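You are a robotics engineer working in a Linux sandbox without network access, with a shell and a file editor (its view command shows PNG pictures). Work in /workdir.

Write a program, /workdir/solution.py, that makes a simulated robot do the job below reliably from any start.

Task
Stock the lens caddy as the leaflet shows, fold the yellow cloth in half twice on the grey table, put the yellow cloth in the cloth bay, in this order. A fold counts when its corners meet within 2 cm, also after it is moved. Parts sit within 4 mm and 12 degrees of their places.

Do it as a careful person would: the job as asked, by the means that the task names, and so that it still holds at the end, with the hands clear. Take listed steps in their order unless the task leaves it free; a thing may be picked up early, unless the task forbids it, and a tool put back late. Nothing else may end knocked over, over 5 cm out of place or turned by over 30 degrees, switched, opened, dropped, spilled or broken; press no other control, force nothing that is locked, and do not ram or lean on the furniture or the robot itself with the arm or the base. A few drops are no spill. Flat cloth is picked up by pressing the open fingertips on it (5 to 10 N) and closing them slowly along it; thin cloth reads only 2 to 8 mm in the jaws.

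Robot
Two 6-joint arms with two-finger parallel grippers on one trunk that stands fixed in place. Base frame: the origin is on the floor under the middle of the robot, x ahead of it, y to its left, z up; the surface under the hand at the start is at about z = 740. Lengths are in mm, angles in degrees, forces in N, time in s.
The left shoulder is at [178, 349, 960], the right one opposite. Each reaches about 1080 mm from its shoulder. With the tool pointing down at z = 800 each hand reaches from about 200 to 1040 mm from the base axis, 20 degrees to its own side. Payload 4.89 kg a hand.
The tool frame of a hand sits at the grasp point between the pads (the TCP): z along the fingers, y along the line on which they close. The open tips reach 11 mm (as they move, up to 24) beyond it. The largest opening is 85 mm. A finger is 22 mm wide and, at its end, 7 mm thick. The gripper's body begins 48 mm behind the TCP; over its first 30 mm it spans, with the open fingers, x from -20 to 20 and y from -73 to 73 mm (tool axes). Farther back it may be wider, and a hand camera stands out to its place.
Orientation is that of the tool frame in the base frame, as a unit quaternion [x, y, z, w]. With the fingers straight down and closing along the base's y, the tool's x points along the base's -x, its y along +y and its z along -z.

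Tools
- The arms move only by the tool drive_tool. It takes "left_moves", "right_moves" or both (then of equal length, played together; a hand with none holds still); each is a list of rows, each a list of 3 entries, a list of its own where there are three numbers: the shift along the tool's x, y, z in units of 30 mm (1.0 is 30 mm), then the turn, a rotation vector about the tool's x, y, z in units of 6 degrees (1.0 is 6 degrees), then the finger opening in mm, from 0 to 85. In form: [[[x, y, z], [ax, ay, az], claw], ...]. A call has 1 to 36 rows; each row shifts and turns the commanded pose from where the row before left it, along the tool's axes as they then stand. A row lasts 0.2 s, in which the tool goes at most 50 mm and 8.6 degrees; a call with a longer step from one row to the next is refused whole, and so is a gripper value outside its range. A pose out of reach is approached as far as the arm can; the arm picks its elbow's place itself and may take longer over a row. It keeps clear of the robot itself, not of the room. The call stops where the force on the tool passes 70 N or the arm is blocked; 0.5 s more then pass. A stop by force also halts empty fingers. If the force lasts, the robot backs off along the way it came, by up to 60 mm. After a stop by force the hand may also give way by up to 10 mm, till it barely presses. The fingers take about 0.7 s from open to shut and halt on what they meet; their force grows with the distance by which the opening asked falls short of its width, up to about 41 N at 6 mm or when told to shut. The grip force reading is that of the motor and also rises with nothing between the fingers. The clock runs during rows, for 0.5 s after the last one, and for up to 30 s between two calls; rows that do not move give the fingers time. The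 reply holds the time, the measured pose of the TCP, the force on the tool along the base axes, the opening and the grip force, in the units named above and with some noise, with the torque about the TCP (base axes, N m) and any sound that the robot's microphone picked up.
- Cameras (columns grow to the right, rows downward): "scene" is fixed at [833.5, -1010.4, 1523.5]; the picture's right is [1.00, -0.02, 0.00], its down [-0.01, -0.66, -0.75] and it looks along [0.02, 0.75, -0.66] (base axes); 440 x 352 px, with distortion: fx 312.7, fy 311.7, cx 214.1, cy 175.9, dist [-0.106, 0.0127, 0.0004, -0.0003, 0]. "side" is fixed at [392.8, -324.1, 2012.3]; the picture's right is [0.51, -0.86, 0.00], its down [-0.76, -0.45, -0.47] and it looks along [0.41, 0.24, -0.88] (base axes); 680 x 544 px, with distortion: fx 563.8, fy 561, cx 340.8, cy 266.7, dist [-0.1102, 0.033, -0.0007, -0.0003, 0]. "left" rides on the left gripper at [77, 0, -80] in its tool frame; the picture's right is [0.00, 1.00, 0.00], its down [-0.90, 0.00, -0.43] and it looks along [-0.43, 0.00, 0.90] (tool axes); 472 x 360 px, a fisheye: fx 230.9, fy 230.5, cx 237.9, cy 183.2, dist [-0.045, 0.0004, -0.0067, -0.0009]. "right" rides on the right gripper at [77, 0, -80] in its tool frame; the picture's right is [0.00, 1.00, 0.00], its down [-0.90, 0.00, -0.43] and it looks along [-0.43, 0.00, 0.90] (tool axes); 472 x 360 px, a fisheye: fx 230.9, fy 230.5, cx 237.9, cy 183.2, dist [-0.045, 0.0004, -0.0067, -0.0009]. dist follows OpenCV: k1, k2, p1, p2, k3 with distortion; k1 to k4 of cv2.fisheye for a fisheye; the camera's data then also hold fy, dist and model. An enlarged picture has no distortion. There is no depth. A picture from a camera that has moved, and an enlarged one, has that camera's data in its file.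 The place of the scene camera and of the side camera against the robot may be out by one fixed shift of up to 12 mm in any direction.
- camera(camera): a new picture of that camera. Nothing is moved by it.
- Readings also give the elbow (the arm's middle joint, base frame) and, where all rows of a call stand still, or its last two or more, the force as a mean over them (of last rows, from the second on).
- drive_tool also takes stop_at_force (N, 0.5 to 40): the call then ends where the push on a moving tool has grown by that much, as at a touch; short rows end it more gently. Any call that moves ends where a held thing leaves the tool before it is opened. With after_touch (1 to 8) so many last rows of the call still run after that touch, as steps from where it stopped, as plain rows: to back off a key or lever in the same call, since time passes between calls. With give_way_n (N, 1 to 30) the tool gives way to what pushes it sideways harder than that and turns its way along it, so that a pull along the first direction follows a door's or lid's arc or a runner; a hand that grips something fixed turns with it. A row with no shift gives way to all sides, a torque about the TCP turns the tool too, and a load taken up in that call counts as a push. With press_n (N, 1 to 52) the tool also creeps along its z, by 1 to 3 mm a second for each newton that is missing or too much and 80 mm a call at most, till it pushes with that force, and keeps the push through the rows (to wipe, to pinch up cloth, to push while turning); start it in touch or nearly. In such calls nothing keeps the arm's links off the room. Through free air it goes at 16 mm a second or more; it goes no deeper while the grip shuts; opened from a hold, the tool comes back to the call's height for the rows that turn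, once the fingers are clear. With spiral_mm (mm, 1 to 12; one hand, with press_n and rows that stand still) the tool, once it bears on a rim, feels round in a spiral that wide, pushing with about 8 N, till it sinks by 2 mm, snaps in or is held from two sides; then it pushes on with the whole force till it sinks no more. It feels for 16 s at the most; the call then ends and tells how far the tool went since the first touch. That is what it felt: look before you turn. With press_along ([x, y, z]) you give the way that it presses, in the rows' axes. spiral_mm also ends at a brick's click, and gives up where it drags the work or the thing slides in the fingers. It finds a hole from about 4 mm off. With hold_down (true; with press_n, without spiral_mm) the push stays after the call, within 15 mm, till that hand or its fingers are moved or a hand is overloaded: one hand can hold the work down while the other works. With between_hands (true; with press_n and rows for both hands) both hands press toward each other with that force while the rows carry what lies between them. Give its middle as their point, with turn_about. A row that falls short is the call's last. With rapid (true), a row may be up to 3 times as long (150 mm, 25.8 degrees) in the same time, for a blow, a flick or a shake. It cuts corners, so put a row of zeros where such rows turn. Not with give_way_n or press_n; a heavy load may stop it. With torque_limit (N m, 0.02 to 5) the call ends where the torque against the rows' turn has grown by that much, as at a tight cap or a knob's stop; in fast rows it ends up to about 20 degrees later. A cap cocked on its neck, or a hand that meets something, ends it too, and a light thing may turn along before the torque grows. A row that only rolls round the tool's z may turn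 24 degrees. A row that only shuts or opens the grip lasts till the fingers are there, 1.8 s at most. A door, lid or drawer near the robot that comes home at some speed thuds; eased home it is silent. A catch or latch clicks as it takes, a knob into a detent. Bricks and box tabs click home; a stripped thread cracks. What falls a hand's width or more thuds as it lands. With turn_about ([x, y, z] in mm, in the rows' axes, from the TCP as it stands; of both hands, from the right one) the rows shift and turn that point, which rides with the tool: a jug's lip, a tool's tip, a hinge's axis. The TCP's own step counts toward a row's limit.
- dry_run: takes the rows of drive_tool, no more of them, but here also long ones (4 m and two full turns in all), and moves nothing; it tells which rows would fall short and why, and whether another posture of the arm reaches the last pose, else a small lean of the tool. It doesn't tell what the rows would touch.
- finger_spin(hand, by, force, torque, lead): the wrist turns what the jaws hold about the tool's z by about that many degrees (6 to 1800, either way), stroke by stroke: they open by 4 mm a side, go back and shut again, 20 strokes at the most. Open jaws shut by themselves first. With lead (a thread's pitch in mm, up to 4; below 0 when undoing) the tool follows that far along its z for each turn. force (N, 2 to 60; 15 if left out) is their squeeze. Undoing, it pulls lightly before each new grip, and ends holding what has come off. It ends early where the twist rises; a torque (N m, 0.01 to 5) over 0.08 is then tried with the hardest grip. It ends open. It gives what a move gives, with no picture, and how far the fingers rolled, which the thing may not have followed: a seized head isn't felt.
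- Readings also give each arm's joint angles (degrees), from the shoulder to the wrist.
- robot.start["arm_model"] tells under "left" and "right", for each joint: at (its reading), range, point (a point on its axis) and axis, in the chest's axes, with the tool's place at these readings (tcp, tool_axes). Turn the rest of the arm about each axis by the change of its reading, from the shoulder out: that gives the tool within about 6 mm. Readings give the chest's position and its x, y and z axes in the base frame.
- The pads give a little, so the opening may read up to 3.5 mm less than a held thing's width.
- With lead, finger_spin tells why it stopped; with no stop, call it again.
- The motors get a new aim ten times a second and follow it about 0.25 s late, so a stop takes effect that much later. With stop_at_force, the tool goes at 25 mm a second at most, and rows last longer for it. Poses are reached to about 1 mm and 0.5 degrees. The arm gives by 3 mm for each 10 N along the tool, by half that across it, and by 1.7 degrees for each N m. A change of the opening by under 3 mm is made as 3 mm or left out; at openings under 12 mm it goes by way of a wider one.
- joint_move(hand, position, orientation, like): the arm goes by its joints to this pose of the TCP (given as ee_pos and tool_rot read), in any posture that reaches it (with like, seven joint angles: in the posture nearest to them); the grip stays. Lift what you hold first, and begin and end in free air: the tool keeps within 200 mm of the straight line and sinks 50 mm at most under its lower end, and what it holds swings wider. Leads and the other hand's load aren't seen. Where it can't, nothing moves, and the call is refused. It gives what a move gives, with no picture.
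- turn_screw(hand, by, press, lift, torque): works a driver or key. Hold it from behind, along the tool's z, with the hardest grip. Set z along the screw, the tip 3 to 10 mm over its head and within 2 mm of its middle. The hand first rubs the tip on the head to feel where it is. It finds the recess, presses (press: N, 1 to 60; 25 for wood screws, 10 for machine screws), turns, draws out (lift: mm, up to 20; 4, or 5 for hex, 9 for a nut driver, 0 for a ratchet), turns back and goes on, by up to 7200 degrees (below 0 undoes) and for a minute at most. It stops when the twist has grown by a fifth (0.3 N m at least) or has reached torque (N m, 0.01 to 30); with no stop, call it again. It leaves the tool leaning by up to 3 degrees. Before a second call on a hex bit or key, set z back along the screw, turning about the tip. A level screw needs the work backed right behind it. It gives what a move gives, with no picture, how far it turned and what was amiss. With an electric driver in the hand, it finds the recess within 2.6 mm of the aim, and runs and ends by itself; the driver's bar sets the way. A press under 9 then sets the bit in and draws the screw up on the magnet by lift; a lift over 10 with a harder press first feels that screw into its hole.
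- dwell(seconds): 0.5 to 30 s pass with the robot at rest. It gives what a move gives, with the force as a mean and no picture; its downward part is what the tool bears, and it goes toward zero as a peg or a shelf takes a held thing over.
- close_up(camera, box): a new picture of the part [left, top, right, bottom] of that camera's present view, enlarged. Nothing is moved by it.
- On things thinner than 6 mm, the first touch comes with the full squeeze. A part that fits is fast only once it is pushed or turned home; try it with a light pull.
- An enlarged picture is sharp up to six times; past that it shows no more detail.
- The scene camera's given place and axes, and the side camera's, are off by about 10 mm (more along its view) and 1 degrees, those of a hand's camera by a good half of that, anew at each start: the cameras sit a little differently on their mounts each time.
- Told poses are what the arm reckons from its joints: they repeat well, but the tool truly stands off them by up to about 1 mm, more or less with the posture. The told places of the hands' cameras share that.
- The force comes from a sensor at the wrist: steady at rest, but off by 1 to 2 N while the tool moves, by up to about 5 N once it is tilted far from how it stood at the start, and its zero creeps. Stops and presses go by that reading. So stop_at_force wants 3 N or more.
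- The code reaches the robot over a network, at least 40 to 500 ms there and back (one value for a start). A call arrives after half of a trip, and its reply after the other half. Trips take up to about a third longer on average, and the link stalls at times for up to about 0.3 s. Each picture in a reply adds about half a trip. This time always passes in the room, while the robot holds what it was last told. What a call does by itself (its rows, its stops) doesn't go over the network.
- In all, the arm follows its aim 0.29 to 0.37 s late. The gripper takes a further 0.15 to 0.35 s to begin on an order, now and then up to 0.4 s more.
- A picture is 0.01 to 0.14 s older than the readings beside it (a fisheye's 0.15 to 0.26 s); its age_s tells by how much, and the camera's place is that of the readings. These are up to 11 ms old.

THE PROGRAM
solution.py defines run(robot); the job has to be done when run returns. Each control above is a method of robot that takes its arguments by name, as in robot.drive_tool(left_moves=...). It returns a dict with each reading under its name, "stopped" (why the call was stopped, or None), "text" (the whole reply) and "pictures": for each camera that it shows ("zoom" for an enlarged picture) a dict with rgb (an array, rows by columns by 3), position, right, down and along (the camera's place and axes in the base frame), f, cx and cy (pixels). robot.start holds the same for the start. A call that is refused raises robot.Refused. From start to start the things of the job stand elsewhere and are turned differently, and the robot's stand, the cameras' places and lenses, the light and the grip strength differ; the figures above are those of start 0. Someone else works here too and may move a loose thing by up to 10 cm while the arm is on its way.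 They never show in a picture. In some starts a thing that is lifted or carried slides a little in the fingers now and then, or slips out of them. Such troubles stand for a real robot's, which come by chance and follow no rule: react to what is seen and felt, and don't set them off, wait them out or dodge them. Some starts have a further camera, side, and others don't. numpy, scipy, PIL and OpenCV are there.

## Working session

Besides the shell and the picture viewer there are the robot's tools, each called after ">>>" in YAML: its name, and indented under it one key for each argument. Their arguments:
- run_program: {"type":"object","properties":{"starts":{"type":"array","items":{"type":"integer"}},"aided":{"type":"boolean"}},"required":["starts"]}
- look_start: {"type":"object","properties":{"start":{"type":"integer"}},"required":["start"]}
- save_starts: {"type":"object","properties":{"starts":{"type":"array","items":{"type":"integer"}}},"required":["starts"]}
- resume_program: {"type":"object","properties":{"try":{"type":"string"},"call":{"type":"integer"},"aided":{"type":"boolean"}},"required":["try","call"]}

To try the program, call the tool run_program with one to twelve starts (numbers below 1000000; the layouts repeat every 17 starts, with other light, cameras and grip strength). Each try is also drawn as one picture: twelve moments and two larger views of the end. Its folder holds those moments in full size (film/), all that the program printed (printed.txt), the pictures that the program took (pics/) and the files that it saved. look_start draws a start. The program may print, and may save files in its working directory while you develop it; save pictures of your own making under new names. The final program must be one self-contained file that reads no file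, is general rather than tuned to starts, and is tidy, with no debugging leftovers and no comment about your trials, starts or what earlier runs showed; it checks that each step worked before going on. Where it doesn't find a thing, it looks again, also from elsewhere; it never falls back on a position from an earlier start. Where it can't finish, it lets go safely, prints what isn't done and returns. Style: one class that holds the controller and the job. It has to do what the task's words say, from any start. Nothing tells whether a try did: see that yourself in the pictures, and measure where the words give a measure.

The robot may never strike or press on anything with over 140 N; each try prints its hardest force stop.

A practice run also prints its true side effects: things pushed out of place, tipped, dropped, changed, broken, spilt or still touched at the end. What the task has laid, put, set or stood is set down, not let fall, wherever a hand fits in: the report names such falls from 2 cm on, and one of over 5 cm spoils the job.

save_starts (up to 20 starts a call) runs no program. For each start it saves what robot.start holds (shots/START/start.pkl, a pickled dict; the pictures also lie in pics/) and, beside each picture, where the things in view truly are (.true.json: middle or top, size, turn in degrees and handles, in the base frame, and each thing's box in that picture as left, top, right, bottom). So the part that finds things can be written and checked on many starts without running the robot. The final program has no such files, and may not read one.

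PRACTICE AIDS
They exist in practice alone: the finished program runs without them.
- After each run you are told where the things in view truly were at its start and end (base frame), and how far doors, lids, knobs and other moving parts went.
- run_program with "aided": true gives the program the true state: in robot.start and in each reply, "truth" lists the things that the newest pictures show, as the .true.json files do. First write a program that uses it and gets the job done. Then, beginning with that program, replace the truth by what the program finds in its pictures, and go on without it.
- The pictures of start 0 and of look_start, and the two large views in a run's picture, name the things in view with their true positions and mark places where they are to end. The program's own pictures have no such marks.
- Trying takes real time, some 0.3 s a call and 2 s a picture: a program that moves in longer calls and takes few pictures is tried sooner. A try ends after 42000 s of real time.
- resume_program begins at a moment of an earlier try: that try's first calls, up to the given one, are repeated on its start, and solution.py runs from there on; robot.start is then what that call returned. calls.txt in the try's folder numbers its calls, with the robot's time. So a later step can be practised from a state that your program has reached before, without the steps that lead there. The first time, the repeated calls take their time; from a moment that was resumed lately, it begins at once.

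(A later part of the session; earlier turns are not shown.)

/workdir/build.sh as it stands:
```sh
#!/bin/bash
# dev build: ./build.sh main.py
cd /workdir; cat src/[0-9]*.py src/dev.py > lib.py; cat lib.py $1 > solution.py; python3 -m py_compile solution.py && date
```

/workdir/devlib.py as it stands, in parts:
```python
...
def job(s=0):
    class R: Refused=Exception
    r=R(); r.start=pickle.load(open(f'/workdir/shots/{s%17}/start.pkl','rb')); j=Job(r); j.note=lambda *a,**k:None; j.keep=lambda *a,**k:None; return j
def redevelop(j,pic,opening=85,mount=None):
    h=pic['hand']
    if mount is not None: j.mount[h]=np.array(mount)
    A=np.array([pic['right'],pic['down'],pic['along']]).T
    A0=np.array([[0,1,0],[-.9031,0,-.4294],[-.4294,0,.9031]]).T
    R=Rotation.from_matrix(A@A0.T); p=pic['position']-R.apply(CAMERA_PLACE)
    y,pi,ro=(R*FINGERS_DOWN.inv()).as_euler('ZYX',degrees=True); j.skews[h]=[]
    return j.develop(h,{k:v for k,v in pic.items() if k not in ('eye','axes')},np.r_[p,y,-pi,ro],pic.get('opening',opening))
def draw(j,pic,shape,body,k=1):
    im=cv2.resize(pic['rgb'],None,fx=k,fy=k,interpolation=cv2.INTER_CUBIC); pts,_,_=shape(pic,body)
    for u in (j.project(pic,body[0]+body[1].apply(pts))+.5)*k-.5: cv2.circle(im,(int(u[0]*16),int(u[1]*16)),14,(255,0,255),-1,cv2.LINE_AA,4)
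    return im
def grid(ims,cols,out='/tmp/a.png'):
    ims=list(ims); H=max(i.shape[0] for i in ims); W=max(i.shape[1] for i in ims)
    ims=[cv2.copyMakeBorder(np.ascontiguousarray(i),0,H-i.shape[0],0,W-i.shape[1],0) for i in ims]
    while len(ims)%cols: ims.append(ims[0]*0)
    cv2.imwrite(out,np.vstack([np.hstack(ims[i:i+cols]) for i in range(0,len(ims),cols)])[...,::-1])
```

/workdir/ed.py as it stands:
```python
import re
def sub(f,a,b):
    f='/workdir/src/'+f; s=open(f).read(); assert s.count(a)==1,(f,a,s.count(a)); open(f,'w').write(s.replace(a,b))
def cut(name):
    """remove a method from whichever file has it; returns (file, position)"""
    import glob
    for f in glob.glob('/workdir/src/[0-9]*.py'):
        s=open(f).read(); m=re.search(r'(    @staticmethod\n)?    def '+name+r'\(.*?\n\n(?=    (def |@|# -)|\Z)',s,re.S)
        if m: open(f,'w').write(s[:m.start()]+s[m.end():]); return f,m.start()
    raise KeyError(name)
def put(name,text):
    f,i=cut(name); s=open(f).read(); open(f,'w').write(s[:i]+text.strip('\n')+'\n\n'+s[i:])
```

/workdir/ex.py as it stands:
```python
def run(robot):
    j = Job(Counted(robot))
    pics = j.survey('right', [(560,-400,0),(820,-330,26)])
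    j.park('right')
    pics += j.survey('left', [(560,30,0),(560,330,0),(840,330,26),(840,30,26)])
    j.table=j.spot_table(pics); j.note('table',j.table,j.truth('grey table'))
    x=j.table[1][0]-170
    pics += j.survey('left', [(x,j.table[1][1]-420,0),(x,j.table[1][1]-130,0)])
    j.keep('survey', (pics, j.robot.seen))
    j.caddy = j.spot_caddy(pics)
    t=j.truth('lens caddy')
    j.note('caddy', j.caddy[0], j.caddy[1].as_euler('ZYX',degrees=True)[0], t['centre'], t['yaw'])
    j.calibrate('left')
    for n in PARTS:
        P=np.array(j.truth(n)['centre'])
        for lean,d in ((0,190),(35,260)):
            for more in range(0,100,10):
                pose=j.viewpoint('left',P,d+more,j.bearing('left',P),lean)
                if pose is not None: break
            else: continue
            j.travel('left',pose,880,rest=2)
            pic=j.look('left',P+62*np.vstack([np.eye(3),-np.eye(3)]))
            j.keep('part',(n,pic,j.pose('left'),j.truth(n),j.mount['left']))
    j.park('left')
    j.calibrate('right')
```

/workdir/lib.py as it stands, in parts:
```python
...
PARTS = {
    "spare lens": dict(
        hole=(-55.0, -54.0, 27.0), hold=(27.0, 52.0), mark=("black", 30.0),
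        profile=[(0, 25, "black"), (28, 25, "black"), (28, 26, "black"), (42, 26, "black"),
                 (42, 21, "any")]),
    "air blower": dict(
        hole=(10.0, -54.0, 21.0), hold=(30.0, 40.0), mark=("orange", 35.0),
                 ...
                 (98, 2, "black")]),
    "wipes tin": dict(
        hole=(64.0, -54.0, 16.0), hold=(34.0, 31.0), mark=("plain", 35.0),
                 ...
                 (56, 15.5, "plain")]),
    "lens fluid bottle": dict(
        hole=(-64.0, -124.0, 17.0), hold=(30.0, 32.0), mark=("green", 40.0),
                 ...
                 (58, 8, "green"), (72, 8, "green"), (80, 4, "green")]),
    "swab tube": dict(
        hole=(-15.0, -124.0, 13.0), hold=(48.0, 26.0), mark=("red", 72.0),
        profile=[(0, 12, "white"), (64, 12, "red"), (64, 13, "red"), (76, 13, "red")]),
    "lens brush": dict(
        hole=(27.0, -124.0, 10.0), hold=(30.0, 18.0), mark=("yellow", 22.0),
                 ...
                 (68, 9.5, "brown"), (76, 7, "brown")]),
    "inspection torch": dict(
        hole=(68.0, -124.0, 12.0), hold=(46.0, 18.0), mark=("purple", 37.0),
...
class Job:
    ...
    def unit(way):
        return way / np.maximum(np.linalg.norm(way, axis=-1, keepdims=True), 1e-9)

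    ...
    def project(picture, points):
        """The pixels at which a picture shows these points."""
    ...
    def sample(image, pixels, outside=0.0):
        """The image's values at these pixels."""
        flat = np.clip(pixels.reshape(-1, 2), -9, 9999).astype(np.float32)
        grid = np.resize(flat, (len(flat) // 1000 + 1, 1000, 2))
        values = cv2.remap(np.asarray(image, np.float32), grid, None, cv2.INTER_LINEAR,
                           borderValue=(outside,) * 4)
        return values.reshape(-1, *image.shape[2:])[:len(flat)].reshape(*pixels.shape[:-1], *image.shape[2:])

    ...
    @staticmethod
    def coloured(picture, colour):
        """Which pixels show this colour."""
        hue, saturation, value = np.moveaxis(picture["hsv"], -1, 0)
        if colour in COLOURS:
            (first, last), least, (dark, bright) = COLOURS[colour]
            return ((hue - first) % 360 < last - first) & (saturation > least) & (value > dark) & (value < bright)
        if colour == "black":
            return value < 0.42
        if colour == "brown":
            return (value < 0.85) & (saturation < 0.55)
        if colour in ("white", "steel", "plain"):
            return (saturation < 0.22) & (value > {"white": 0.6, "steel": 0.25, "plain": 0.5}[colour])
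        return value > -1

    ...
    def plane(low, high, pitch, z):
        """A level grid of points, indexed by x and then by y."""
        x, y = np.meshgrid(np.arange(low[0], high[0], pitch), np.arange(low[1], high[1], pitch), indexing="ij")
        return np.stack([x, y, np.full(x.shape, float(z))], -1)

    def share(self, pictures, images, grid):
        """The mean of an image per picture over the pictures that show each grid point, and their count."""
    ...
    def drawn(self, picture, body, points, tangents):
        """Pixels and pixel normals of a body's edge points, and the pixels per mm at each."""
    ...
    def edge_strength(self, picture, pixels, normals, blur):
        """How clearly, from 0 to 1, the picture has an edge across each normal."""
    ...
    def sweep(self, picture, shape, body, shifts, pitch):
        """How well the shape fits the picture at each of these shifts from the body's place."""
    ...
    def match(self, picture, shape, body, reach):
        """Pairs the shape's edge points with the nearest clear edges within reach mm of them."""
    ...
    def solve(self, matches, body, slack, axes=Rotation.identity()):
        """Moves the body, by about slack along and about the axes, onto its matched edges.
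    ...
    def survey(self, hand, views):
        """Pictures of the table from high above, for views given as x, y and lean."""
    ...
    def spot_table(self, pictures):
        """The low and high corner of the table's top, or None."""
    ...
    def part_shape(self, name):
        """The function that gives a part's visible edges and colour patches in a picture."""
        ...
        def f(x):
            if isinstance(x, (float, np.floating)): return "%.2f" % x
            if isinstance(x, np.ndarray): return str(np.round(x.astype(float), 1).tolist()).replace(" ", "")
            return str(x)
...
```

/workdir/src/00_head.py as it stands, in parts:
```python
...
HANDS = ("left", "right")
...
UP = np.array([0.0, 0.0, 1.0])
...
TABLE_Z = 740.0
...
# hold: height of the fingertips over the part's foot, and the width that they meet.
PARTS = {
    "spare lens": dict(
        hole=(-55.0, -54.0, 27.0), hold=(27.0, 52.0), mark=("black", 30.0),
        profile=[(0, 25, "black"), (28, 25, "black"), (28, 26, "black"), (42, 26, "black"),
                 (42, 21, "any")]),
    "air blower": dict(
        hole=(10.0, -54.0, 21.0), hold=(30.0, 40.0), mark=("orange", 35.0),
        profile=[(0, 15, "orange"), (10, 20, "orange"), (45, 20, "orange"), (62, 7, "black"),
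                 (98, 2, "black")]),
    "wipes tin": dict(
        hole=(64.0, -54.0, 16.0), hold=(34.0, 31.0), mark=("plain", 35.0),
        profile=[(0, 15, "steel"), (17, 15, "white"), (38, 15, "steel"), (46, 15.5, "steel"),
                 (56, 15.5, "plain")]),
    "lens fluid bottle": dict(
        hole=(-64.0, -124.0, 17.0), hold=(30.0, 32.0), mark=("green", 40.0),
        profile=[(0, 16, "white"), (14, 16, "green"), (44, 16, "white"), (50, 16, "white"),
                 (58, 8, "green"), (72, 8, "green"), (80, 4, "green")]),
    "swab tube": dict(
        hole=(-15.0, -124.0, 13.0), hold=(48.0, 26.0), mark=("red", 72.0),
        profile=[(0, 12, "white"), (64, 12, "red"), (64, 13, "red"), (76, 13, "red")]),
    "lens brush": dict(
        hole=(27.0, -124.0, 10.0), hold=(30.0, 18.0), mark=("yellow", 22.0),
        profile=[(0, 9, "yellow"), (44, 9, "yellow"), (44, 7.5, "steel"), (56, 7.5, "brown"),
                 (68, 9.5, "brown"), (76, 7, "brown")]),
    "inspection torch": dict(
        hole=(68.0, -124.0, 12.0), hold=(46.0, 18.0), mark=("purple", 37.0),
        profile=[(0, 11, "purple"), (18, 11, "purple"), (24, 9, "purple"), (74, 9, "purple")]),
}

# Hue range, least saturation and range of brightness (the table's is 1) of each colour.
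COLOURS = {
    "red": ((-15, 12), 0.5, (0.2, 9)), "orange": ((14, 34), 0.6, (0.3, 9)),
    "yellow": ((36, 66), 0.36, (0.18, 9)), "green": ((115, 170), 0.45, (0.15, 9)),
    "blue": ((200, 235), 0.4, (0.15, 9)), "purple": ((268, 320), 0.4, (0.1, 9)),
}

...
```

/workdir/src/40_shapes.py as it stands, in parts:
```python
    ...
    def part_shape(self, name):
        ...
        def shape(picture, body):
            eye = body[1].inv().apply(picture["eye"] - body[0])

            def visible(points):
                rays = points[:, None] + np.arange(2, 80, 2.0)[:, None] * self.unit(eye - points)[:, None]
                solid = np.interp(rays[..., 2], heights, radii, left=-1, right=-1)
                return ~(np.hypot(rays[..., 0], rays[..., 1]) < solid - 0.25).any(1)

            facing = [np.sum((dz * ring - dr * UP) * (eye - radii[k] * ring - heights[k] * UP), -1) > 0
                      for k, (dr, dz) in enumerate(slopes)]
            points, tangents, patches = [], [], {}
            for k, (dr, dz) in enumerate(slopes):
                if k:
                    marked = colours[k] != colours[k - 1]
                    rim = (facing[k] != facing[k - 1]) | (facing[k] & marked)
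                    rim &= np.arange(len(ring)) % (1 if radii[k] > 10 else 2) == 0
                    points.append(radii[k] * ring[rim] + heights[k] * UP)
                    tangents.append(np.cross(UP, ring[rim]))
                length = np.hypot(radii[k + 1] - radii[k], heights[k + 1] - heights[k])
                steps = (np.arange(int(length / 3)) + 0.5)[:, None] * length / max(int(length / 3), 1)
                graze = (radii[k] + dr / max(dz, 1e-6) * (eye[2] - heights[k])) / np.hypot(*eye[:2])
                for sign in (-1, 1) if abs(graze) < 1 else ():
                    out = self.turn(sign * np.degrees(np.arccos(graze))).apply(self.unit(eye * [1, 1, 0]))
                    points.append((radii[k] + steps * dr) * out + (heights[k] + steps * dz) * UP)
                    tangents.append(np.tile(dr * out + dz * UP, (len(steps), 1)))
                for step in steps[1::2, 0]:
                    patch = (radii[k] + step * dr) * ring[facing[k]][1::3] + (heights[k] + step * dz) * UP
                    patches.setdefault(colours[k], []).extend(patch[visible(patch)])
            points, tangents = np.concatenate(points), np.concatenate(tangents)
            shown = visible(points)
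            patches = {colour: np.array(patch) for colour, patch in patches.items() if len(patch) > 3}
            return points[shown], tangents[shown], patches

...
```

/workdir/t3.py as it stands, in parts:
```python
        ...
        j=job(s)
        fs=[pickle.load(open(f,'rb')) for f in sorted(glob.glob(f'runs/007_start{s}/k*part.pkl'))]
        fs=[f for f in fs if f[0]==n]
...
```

View /tmp/a.png

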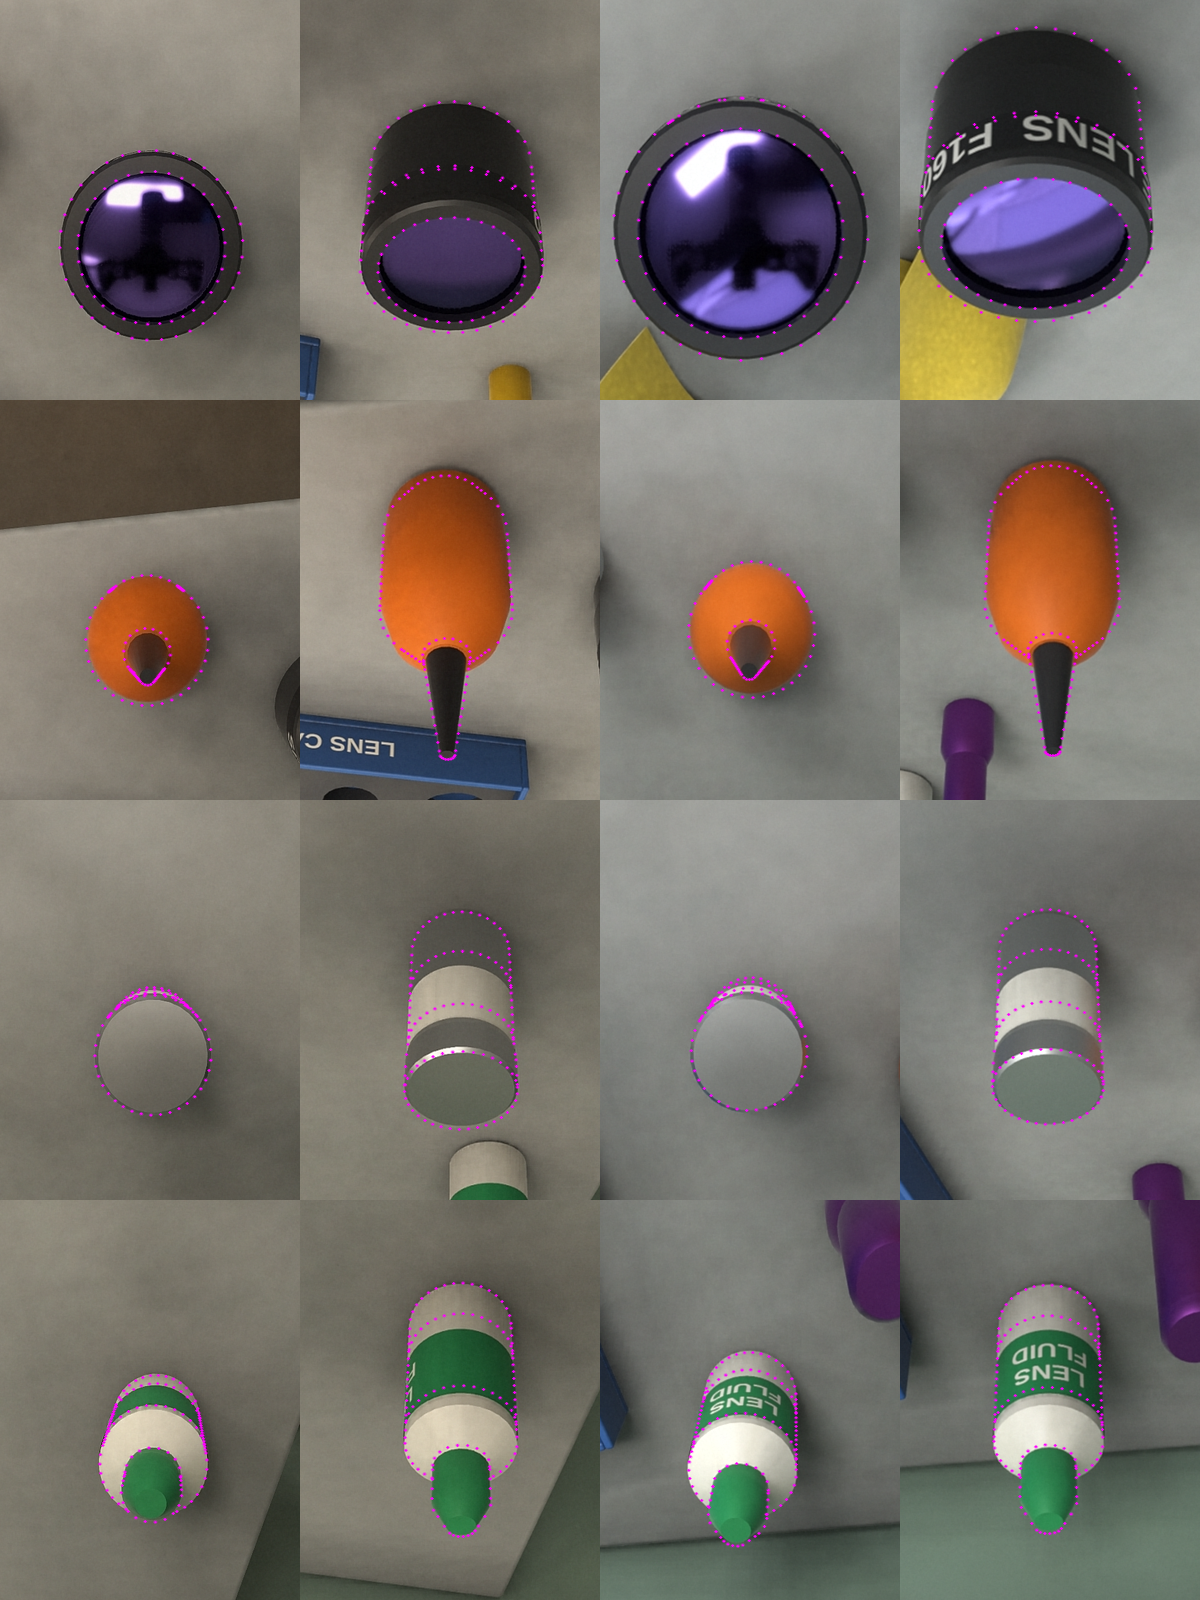

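View /tmp/b.png

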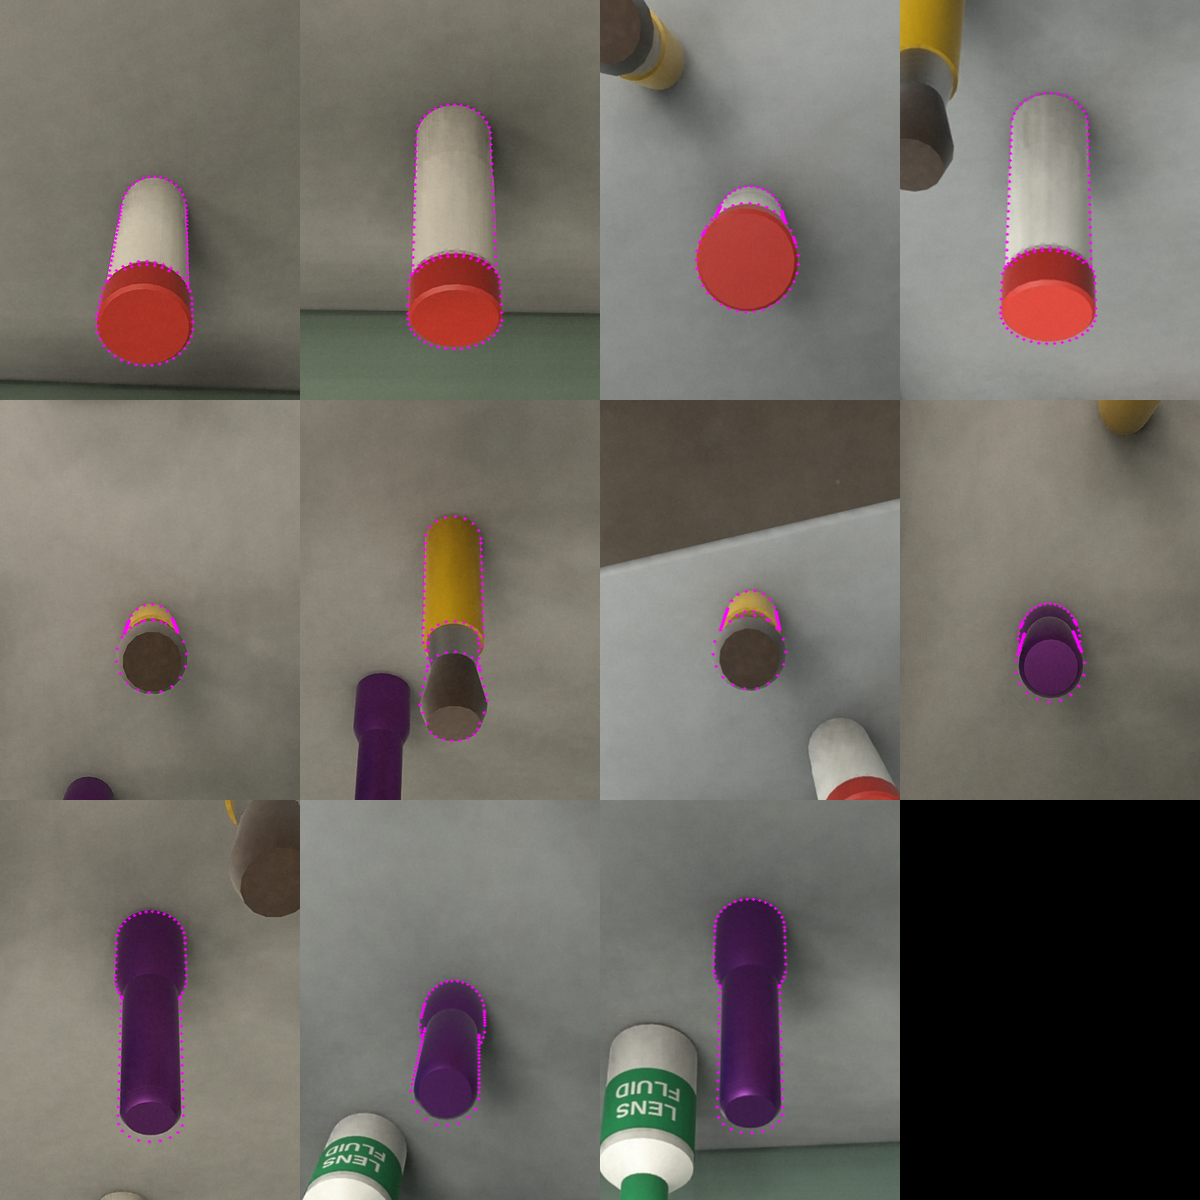

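```bash
cd /workdir && cat > t4.py <<'E'
from devlib import *
import lib
G={
"spare lens":[(0,25,"black"),(1,26,"black"),(40.5,26,"black"),(42,24.5,"black"),(42,20,"any")],
"air blower":[(0,17,"orange"),(6,19.5,"orange"),(16,20,"orange"),(42,20,"orange"),(53,15,"orange"),(62,7,"orange"),(62,5.5,"black"),(98,2,"black")],
"wipes tin":[(0,15,"steel"),(23,15,"white"),(44,15,"steel"),(44,15.5,"steel"),(54.5,15.5,"steel"),(56,14.3,"plain")],
"lens fluid bottle":[(0,16,"white"),(20,16,"green"),(47,16,"white"),(50,16,"white"),(58,7.5,"green"),(72,7.5,"green"),(80,3.5,"green")],
"swab tube":[(0,12,"white"),(64,12,"red"),(64,13,"red"),(75,13,"red"),(76,12,"red")],
"lens brush":[(0,9,"yellow"),(44,9,"yellow"),(45,7.5,"steel"),(56,7.5,"brown"),(68,9.5,"brown"),(76,7,"brown")],
"inspection torch":[(0,11,"purple"),(18,11,"purple"),(24,8.5,"purple"),(72,8.5,"purple"),(74,7,"purple")]}
ims=[]
for n in PARTS:
    prof=[list(p) for p in G[n]]; PARTS[n]['profile']=prof; data=[]
    for s in (0,3,9,12,5,7):
        j=job(s)
        fs=[pickle.load(open(f,'rb')) for f in sorted(glob.glob(f'runs/007_start{s}/k*part.pkl'))]
        fs=[f for f in fs if f[0]==n]; m=fs[0][4]+[0,-.4,0.95,0,0,0]
        data.append([[redevelop(j,f[1],mount=m) for f in fs],(np.r_[fs[0][3]['centre'][:2],740.],Rotation.identity())])
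    def score():
        sh=j.part_shape(n); tot=[]
        for pics,body in data:
            for p in pics:
                pts,tg,_=sh(p,body); px,no,sc=j.drawn(p,body,pts,tg); tot.append(j.edge_strength(p,px,no,1.5).mean())
        return np.mean(tot)
    for it in range(2):
        sh=j.part_shape(n); qs=[]
        for d in data:
            for r in (1.5,1.0): d[1],q=j.solve([j.match(p,sh,d[1],r) for p in d[0]],d[1],[2,2,0,0,0,0])
            qs.append(q)
        best=score(); print(n,it,round(best,3),np.round(qs,2),[tuple(p[:2]) for p in prof],flush=True)
        if it==1: break
        for rep in range(2):
          for k in range(len(prof)):
            for a in (0,1):
                if a==0 and k in (0,len(prof)-1): continue
                ks=[i for i in range(len(prof)) if prof[i][a]==prof[k][a] and (a==0 or abs(i-k)<=3)]
                if k!=ks[0]: continue
                for dlt in (.5,-.5):
                    while True:
                        for i in ks: prof[i][a]+=dlt
                        hs=[p[0] for p in prof]
                        v=score() if hs==sorted(hs) and hs[-1]==G[n][-1][0] and abs(prof[k][a]-G[n][k][a])<=(3 if a==0 else 1.5) else 0
                        if v>best+.001: best=v
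                        else:
                            for i in ks: prof[i][a]-=dlt
                            break
    sh=j.part_shape(n); ims+=[draw(j,p,sh,d[1])[40:440,116:356] for d in data[2:3] for p in d[0]]
grid(ims,7)
E
time python3 t4.py
```

```text
spare lens 0 0.751 [0.85 0.77 0.81 0.8  0.8  0.83] [(0, 25), (1, 26), (40.5, 26), (42, 24.5), (42, 20)]
spare lens 1 0.813 [0.93 0.91 0.97 0.96 0.96 0.95] [(0, 25.0), (2.0, 26.0), (40.5, 26.0), (42.0, 24.5), (42.0, 21.0)]
air blower 0 0.733 [0.83 0.85 0.86 0.86 0.84 0.98] [(0, 17), (6, 19.5), (16, 20), (42, 20), (53, 15), (62, 7), (62, 5.5), (98, 2)]
air blower 1 0.786 [0.98 0.96 1.   1.   1.   1.  ] [(0, 17.5), (6.0, 19.5), (16.0, 19.5), (41.5, 19.5), (55.0, 15.5), (63.5, 6.5), (63.5, 6.0), (98, 2.0)]
wipes tin 0 0.605 [0.89 0.8  0.88 0.91 0.87 0.88] [(0, 15), (23, 15), (44, 15), (44, 15.5), (54.5, 15.5), (56, 14.3)]
wipes tin 1 0.616 [0.91 0.84 0.9  0.9  0.86 0.89] [(0, 15.0), (23.5, 15.0), (44.0, 15.0), (44.0, 15.5), (54.0, 15.5), (56, 14.8)]
lens fluid bottle 0 0.763 [0.94 0.78 0.97 0.89 0.85 0.95] [(0, 16), (20, 16), (47, 16), (50, 16), (58, 7.5), (72, 7.5), (80, 3.5)]
lens fluid bottle 1 0.777 [0.98 0.81 0.99 0.95 0.9  0.94] [(0, 16.0), (20.5, 16.0), (47.0, 16.0), (51.5, 16.0), (58.5, 7.5), (72.0, 7.5), (80, 3.5)]
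swab tube 0 0.749 [0.9  0.97 0.97 0.97 0.98 1.  ] [(0, 12), (64, 12), (64, 13), (75, 13), (76, 12)]
swab tube 1 0.751 [0.95 0.96 0.99 0.99 0.99 1.  ] [(0, 12.0), (63.5, 12.0), (63.5, 13.0), (75.0, 13.0), (76, 12)]
lens brush 0 0.657 [0.92 0.86 0.95 0.87 0.9  0.88] [(0, 9), (44, 9), (45, 7.5), (56, 7.5), (68, 9.5), (76, 7)]
lens brush 1 0.676 [0.93 0.89 0.97 0.91 0.94 0.9 ] [(0, 9.0), (44.0, 9.0), (45.0, 7.5), (57.0, 7.5), (68.0, 9.5), (76, 7.5)]
inspection torch 0 0.739 [0.99 0.96 0.98 0.82 0.99 0.98] [(0, 11), (18, 11), (24, 8.5), (72, 8.5), (74, 7)]
inspection torch 1 0.753 [1.   0.97 1.   0.84 1.   0.99] [(0, 11.0), (17.5, 11.0), (26.0, 8.5), (71.0, 8.5), (74, 7.0)]
real	0m12.233s
user	0m16.978s
sys	0m0.207s
```

View /tmp/a.png

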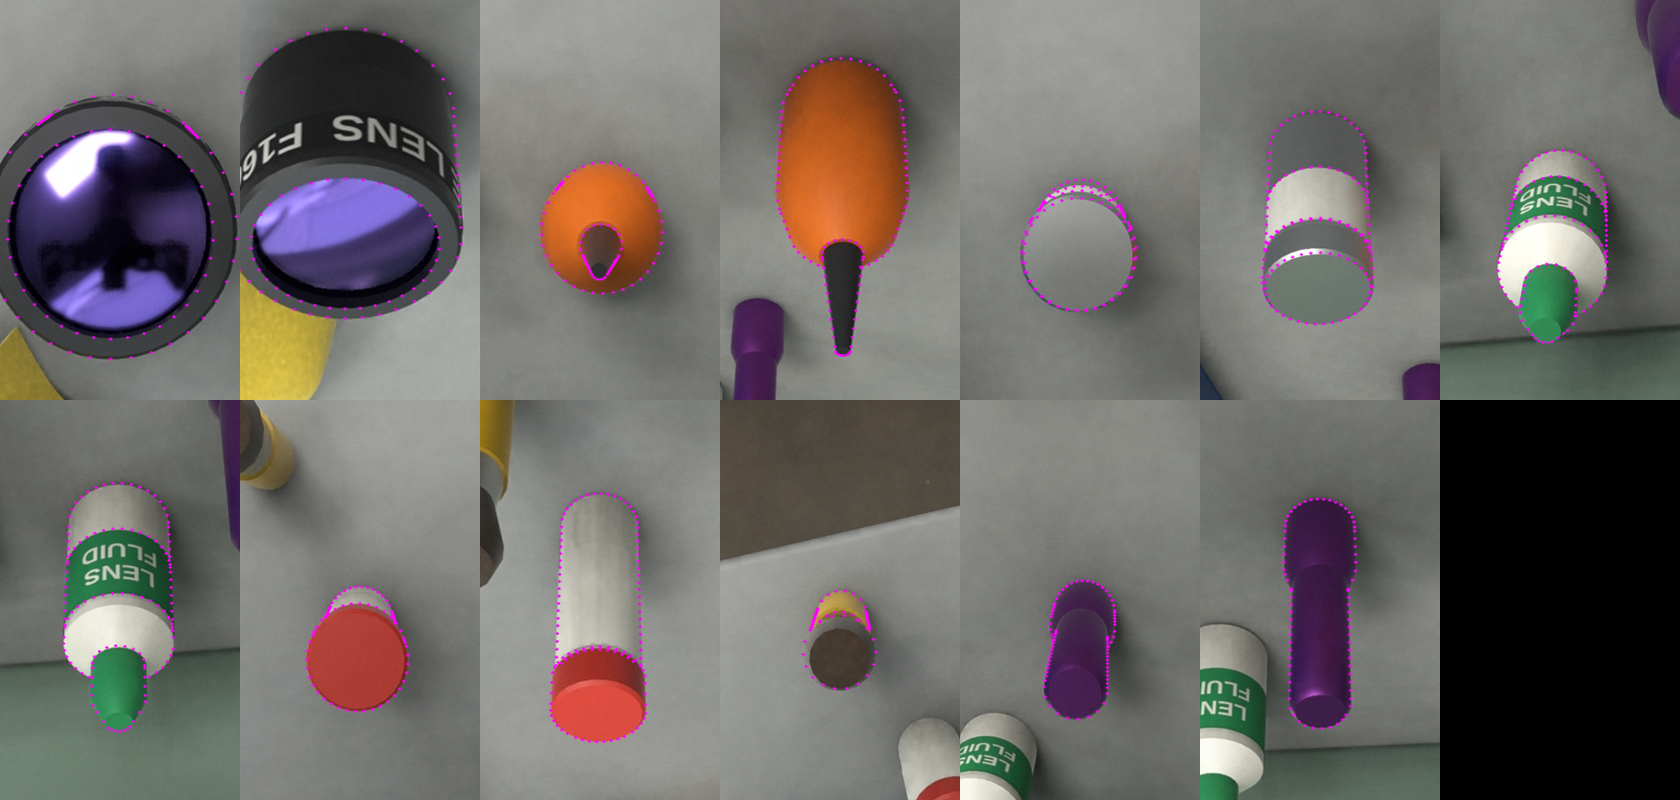

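```bash
cd /workdir && python3 - <<'E'
import re
s=open('src/00_head.py').read()
a=s.index('PARTS = {'); b=s.index('# Hue range')
s=s[:a]+'''PARTS = {
    "spare lens": dict(
        hole=(-55.0, -54.0, 27.0), hold=(26.0, 52.0), mark=("black", 25.0),
        profile=[(0, 25, "black"), (2, 26, "black"), (40.5, 26, "black"), (42, 24.5, "brown"),
                 (42, 21, "any")]),
    "air blower": dict(
        hole=(10.0, -54.0, 21.0), hold=(27.0, 39.5), mark=("orange", 32.0),
        profile=[(0, 17.5, "orange"), (6, 19.5, "orange"), (41.5, 19.5, "orange"), (55, 15.5, "orange"),
                 (63.5, 6.2, "black"), (98, 2, "black")]),
    "wipes tin": dict(
        hole=(64.0, -54.0, 16.0), hold=(34.0, 31.0), mark=("speck", 40.0),
        profile=[(0, 15, "steel"), (23.5, 15, "white"), (44, 15, "steel"), (44, 15.5, "steel"),
                 (54, 15.5, "steel"), (56, 14.8, "steel")]),
    "lens fluid bottle": dict(
        hole=(-64.0, -124.0, 17.0), hold=(30.0, 32.0), mark=("green", 34.0),
        profile=[(0, 16, "white"), (20.5, 16, "green"), (47, 16, "white"), (51.5, 16, "white"),
                 (58.5, 7.5, "green"), (72, 7.5, "green"), (80, 3.5, "green")]),
    "swab tube": dict(
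        hole=(-15.0, -124.0, 13.0), hold=(50.0, 26.0), mark=("red", 72.0),
        profile=[(0, 12, "white"), (63.5, 12, "red"), (63.5, 13, "red"), (75, 13, "red"), (76, 12, "red")]),
    "lens brush": dict(
        hole=(27.0, -124.0, 10.0), hold=(28.0, 18.0), mark=("yellow", 22.0),
        profile=[(0, 9, "yellow"), (44, 9, "yellow"), (45, 7.5, "steel"), (57, 7.5, "brown"),
                 (68, 9.5, "brown"), (76, 7.5, "brown")]),
    "inspection torch": dict(
        hole=(68.0, -124.0, 12.0), hold=(44.0, 17.0), mark=("purple", 37.0),
        profile=[(0, 11, "purple"), (17.5, 11, "purple"), (26, 8.5, "purple"), (71, 8.5, "purple"),
                 (74, 7, "purple")]),
}

'''+s[b:]
open('src/00_head.py','w').write(s)
from ed import *
put('coloured','''
    @staticmethod
    def coloured(picture, colour):
        """Which pixels show this colour; a speck is a small patch of greys that stands out."""
        hue, saturation, value = np.moveaxis(picture["hsv"], -1, 0)
        if colour in COLOURS:
            (first, last), least, (dark, bright) = COLOURS[colour]
            return ((hue - first) % 360 < last - first) & (saturation > least) & (value > dark) & (value < bright)
        if colour == "black":
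            return value < 0.42
        if colour == "brown":
            return (value < 0.85) & (saturation < 0.55)
        if colour in ("white", "steel"):
            return (saturation < 0.25) & (value > (0.55 if colour == "white" else 0.25))
        if colour == "speck":
            spread = ndimage.maximum_filter(value, 11) - ndimage.minimum_filter(value, 11)
            return (spread > 0.16) & (ndimage.maximum_filter(saturation, 7) < 0.25)
        return value > -1
''')
open('src/45_spot.py','w').write('''    def spot_part(self, name, pictures):
        """Where a part stands on the table as these pictures show it, and how sure that is."""
        colour, height = PARTS[name]["mark"]
        grid = self.plane(self.table[0], self.table[1], 4.0, TABLE_Z + height)
        hint = self.share(pictures, [self.coloured(picture, colour) for picture in pictures], grid)[0]
        hint = ndimage.gaussian_filter(hint, 1.5) - 0.7 * ndimage.gaussian_filter(hint, 9.0)
        peaks = (hint == ndimage.maximum_filter(hint, 7)) & (hint > 0.1)
        shifts = self.plane((-12, -12), (13, 13), 3.0, 0).reshape(-1, 3)
        shape, found = self.part_shape(name), []
        for place in grid[peaks][np.argsort(-hint[peaks])[:25 if colour == "speck" else 6]]:
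            body = place - height * UP, Rotation.identity()
            views = [picture for picture in pictures if self.shows(picture, place)]
            if views:
                scores = sum(self.sweep(picture, shape, body, shifts, 3.0) for picture in views) / (len(views) + 0.5)
                found.append((scores.max(), body[0] + shifts[scores.argmax()]))
        return sorted(found, key=lambda entry: -entry[0])

    def shows(self, picture, points):
        """Whether the points are in view, not far off and not behind the fingers."""
        near = np.linalg.norm(points - picture["eye"], axis=-1) < 620
        return bool(np.all(near & (self.sample(picture["open"], self.project(picture, np.atleast_2d(points))) > 0.99)))

''')
E
./build.sh ex.py; cat > t5.py <<'E'
from devlib import *
import time
for s in (0,3,9,12,5,7):
    j=job(s); pics,T=pickle.load(open(glob.glob(f'runs/007_start{s}/k*survey.pkl')[0],'rb'))
    for f,h in zip(sorted(glob.glob(f'runs/007_start{s}/k*calibration.pkl')),HANDS): j.mount[h]=pickle.load(open(f,'rb'))[1]+[0,-.4,.95,0,0,0]
    pics=[redevelop(j,p) for p in pics]; j.table=j.spot_table(pics); t=time.time(); out=[]
    for n in PARTS:
        f=j.spot_part(n,pics); P=np.array(T[n]['centre'][:2])
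        good=[x for x in f if np.linalg.norm(x[1][:2]-P)<8]; bad=[x for x in f if np.linalg.norm(x[1][:2]-P)>20]
        out.append('%s %.2f/%.2f'%(n.split()[-1][:4],good[0][0] if good else -1,bad[0][0] if bad else 0))
    print(s,*out,round(time.time()-t,1),j.table.ravel())
E
python3 t5.py
```

```text
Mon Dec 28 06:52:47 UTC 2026
0 lens 0.37/0.09 blow 0.28/0.00 tin 0.43/0.25 bott 0.26/0.04 tube 0.56/0.00 brus 0.41/0.04 torc 0.28/0.00 1.6 [ 594. -648. 1090.  532.]
3 lens -1.00/0.09 blow 0.18/0.00 tin 0.29/0.23 bott 0.23/0.03 tube 0.47/0.00 brus 0.41/0.03 torc 0.22/0.00 1.5 [ 546. -648. 1046.  536.]
9 lens -1.00/0.09 blow 0.15/0.00 tin 0.51/0.21 bott 0.18/0.04 tube 0.39/0.00 brus 0.26/0.06 torc 0.24/0.00 1.6 [ 450. -800.  942.  384.]
12 lens -1.00/0.08 blow 0.18/0.00 tin 0.52/0.22 bott 0.13/0.03 tube 0.45/0.00 brus 0.39/0.03 torc 0.16/0.00 1.5 [ 546. -796. 1042.  384.]
5 lens -1.00/0.08 blow 0.18/0.00 tin 0.48/0.20 bott 0.17/0.04 tube 0.45/0.00 brus 0.38/0.04 torc 0.18/0.00 1.6 [ 546. -748. 1046.  436.]
7 lens -1.00/0.10 blow 0.07/0.00 tin 0.49/0.25 bott 0.14/0.00 tube 0.40/0.00 brus 0.45/0.06 torc 0.19/0.00 1.3 [ 398. -796.  894.  384.]
```

```bash
cd /workdir && cat > t6.py <<'E'
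from devlib import *
ims=[]
for s in (3,9,7):
    j=job(s); pics,T=pickle.load(open(glob.glob(f'runs/007_start{s}/k*survey.pkl')[0],'rb'))
    for f,h in zip(sorted(glob.glob(f'runs/007_start{s}/k*calibration.pkl')),HANDS): j.mount[h]=pickle.load(open(f,'rb'))[1]+[0,-.4,.95,0,0,0]
    pics=[redevelop(j,p) for p in pics]; j.table=j.spot_table(pics)
    for n in PARTS:
        body=(np.r_[T[n]['centre'][:2],740.],Rotation.identity()); sh=j.part_shape(n); acc={}; e=[]
        for p in pics:
            if not j.shows(p,body[0]+30*UP): continue
            pts,tg,pa=sh(p,body)
            for c,pl in pa.items(): acc.setdefault(c,[]).append(j.sample(j.coloured(p,c),j.project(p,body[0]+pl)).mean())
            px,no,sc=j.drawn(p,body,pts,tg); e.append(j.edge_strength(p,px,no,.5*3*np.median(sc)).mean())
            if n=='spare lens' and s==3:
                u=j.project(p,body[0]+20*UP).astype(int); 
                ims.append(cv2.resize(cv2.getRectSubPix(p['rgb'],(60,60),tuple(map(float,u))),None,fx=4,fy=4))
        print(s,n,round(np.mean(e),2),{c:round(float(np.mean(v)),2) for c,v in acc.items()})
    print([(round(a,2),b[:2]) for a,b in j.spot_part('spare lens',pics)],T['spare lens']['centre'])
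grid(ims,4)
E
python3 t6.py
```

```text
3 spare lens 0.7 {'black': 0.29, 'any': 0.94}
3 air blower 0.77 {'orange': 0.69, 'black': 0.33}
3 wipes tin 0.57 {'steel': 1.0, 'white': 1.0}
3 lens fluid bottle 0.64 {'white': 0.93, 'green': 0.35}
3 swab tube 0.61 {'white': 0.97, 'red': 0.89}
3 lens brush 0.64 {'yellow': 0.7, 'steel': 0.81, 'brown': 0.99}
3 inspection torch 0.81 {'purple': 0.54}
[(np.float64(0.09), array([894., 257.])), (np.float64(0.09), array([898., 333.])), (np.float64(0.07), array([783., 336.])), (np.float64(0.07), array([849., 337.])), (np.float64(0.07), array([766., 258.])), (np.float64(0.02), array([1030., -312.]))] [625.0, 73.0, 761.0]
9 spare lens 0.74 {'black': 0.53, 'any': 1.0}
9 air blower 0.74 {'orange': 0.7, 'black': 0.26}
9 wipes tin 0.57 {'steel': 1.0, 'white': 1.0}
9 lens fluid bottle 0.57 {'white': 0.91, 'green': 0.3}
9 swab tube 0.56 {'white': 0.96, 'red': 0.87}
9 lens brush 0.7 {'yellow': 0.63, 'steel': 0.51, 'brown': 0.91}
9 inspection torch 0.81 {'purple': 0.55}
[(np.float64(0.17), array([ 556., -148.])), (np.float64(0.09), array([614., -32.])), (np.float64(0.09), array([704., -20.])), (np.float64(0.08), array([ 842., -417.])), (np.float64(0.06), array([ 929., -424.])), (np.float64(0.04), array([ 926., -476.]))] [555.0, -159.0, 761.0]
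7 spare lens 0.75 {'black': 0.45, 'any': 1.0}
7 air blower 0.75 {'orange': 0.55, 'black': 0.07}
7 wipes tin 0.54 {'steel': 1.0, 'white': 1.0}
7 lens fluid bottle 0.58 {'white': 1.0, 'green': 0.12}
7 swab tube 0.53 {'white': 0.96, 'red': 0.65}
7 lens brush 0.61 {'yellow': 0.83, 'steel': 0.69, 'brown': 0.98}
7 inspection torch 0.8 {'purple': 0.46}
[(np.float64(0.21), array([549., -80.])), (np.float64(0.15), array([ 554., -104.])), (np.float64(0.1), array([ 792., -424.])), (np.float64(0.09), array([556.,  53.])), (np.float64(0.05), array([ 890., -432.])), (np.float64(0.03), array([ 902., -457.]))] [551.0, -91.0, 761.0]
```

```bash
cd /workdir && python3 - <<'E'
from ed import *
sub('40_shapes.py','''            facing = [np.sum((dz * ring - dr * UP) * (eye - radii[k] * ring - heights[k] * UP), -1) > 0
                      for k, (dr, dz) in enumerate(slopes)]
''','''            square = np.array([np.sum((dz * ring - dr * UP) * self.unit(eye - radii[k] * ring - heights[k] * UP), -1)
                               for k, (dr, dz) in enumerate(slopes)])
            facing = square > 0
''')
sub('40_shapes.py','''                for step in steps[1::2, 0]:
                    patch = (radii[k] + step * dr) * ring[facing[k]][1::3] + (heights[k] + step * dz) * UP
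''','''                front = ring[square[k] > max(0.25, 0.7 * square[k].max())][1::3]
                for step in steps[1:-1:2, 0] if radii[k] > 7 else ():
                    patch = (radii[k] + step * dr) * front + (heights[k] + step * dz) * UP
''')
E
./build.sh ex.py; cat > t6.py <<'E'
from devlib import *
acc={}
for s in (0,3,9,12,5,7):
    j=job(s); pics,T=pickle.load(open(glob.glob(f'runs/007_start{s}/k*survey.pkl')[0],'rb'))
    for f,h in zip(sorted(glob.glob(f'runs/007_start{s}/k*calibration.pkl')),HANDS): j.mount[h]=pickle.load(open(f,'rb'))[1]+[0,-.4,.95,0,0,0]
    pics=[redevelop(j,p) for p in pics]; j.table=j.spot_table(pics)
    fs=[pickle.load(open(f,'rb')) for f in sorted(glob.glob(f'runs/007_start{s}/k*part.pkl'))]
    for n in PARTS:
        body=(np.r_[T[n]['centre'][:2],740.],Rotation.identity()); sh=j.part_shape(n)
        for kind,pp in (('far',pics),('near',[redevelop(j,f[1]) for f in fs if f[0]==n])):
          for p in pp:
            if not j.shows(p,body[0]+30*UP): continue
            pts,tg,pa=sh(p,body)
            for c,pl in pa.items():
                v=j.sample(p['tone'],j.project(p,body[0]+pl)); acc.setdefault((n,c,kind),[]).append(cv2.cvtColor(v[None],cv2.COLOR_RGB2HSV)[0])
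for k,v in sorted(acc.items()):
    v=np.concatenate(v); q=np.percentile(v,[8,50,92],axis=0).T; print(k,q[0].round(),q[1],q[2])
E
python3 t6.py
```

```text
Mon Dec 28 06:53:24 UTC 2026
('air blower', 'orange', 'far') [19. 22. 24.] [0.65 0.79 0.83] [0.68 1.04 1.37]
('air blower', 'orange', 'near') [21. 22. 24.] [0.78 0.82 0.85] [0.84 1.22 1.56]
('inspection torch', 'purple', 'far') [281. 286. 291.] [0.35 0.54 0.62] [0.44 0.5  0.58]
('inspection torch', 'purple', 'near') [282. 286. 291.] [0.6  0.63 0.66] [0.46 0.55 0.66]
('lens brush', 'yellow', 'far') [41. 44. 45.] [0.5  0.7  0.79] [0.72 0.94 1.16]
('lens brush', 'yellow', 'near') [43. 44. 46.] [0.72 0.81 0.84] [0.85 1.12 1.35]
('lens fluid bottle', 'green', 'far') [133. 141. 144.] [0.26 0.45 0.61] [0.55 0.77 0.96]
('lens fluid bottle', 'green', 'near') [133. 144. 146.] [0.13 0.63 0.67] [0.68 0.85 1.45]
('lens fluid bottle', 'white', 'far') [ 31.  55. 251.] [0.01 0.04 0.07] [0.84 1.22 1.52]
('lens fluid bottle', 'white', 'near') [ 15.  36. 227.] [0.02 0.05 0.07] [0.94 1.44 1.89]
('spare lens', 'any', 'far') [253. 256. 259.] [0.29 0.47 0.53] [0.32 0.6  1.23]
('spare lens', 'any', 'near') [246. 254. 258.] [0.44 0.49 0.74] [0.08 0.62 1.46]
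('spare lens', 'black', 'far') [ 26. 223. 320.] [0.01 0.03 0.06] [0.21 0.28 0.46]
('spare lens', 'black', 'near') [ 36. 230. 305.] [0.01 0.03 0.06] [0.2  0.23 0.31]
('swab tube', 'red', 'far') [3. 4. 5.] [0.48 0.63 0.71] [0.92 1.24 1.38]
('swab tube', 'red', 'near') [3. 4. 4.] [0.68 0.71 0.74] [1.25 1.42 1.57]
('swab tube', 'white', 'far') [ 11.  36. 217.] [0.02 0.05 0.13] [0.85 1.16 1.34]
('swab tube', 'white', 'near') [15. 29. 37.] [0.03 0.05 0.06] [0.97 1.31 1.62]
('wipes tin', 'steel', 'far') [ 39. 143. 259.] [0.   0.02 0.05] [0.57 0.83 1.33]
('wipes tin', 'steel', 'near') [106. 203. 248.] [0.01 0.02 0.09] [0.68 0.87 1.08]
('wipes tin', 'white', 'far') [ 25.  36. 182.] [0.01 0.03 0.05] [0.76 1.11 1.34]
('wipes tin', 'white', 'near') [21. 27. 85.] [0.03 0.04 0.06] [1.05 1.37 1.55]
```

```bash
cd /workdir && python3 - <<'E'
from ed import *
sub('00_head.py','''    "red": ((-15, 12), 0.5, (0.2, 9)), "orange": ((14, 34), 0.6, (0.3, 9)),
    "yellow": ((36, 66), 0.36, (0.18, 9)), "green": ((115, 170), 0.45, (0.15, 9)),
    "blue": ((200, 235), 0.4, (0.15, 9)), "purple": ((268, 320), 0.4, (0.1, 9)),
''','''    "red": (-15, 12, 0.4, 0.3), "orange": (13, 33, 0.55, 0.35), "yellow": (36, 68, 0.36, 0.2),
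    "green": (120, 165, 0.29, 0.25), "blue": (200, 236, 0.4, 0.15), "violet": (242, 268, 0.22, 0.05),
    "purple": (272, 320, 0.3, 0.15),
''')
sub('00_head.py','# Hue range, least saturation and range of brightness','# Hue range, least saturation and least brightness')
sub('00_head.py','mark=("black", 25.0)','mark=("violet", 40.0)')
sub('20_camera.py','''            (first, last), least, (dark, bright) = COLOURS[colour]
            return ((hue - first) % 360 < last - first) & (saturation > least) & (value > dark) & (value < bright)
''','''            first, last, pale, dark = COLOURS[colour]
            return ((hue - first) % 360 < last - first) & (saturation > pale) & (value > dark)
''')
sub('20_camera.py','return value < 0.42','return value < 0.47')
E
./build.sh ex.py; python3 t5.py
```

```text
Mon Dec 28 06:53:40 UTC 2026
0 lens 0.68/0.00 blow 0.67/0.00 tin 0.43/0.24 bott 0.53/0.06 tube 0.60/0.00 brus 0.62/0.18 torc 0.74/0.00 1.3 [ 594. -648. 1090.  532.]
3 lens 0.53/0.00 blow 0.69/0.00 tin 0.29/0.22 bott 0.49/0.05 tube 0.54/0.00 brus 0.59/0.21 torc 0.61/0.00 1.3 [ 546. -648. 1046.  536.]
9 lens 0.61/0.00 blow 0.70/0.00 tin 0.51/0.21 bott 0.38/0.05 tube 0.42/0.00 brus 0.43/0.18 torc 0.61/0.00 1.3 [ 450. -800.  942.  384.]
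12 lens 0.60/0.00 blow 0.64/0.00 tin 0.52/0.22 bott 0.47/0.06 tube 0.53/0.00 brus 0.60/0.17 torc 0.47/0.00 1.2 [ 546. -796. 1042.  384.]
5 lens 0.62/0.00 blow 0.64/0.00 tin 0.49/0.20 bott 0.37/0.06 tube 0.57/0.00 brus 0.52/0.22 torc 0.67/0.00 1.3 [ 546. -748. 1046.  436.]
7 lens 0.62/0.00 blow 0.55/0.00 tin 0.49/0.25 bott 0.28/0.00 tube 0.47/0.00 brus 0.57/0.19 torc 0.58/0.00 1.1 [ 398. -796.  894.  384.]
```

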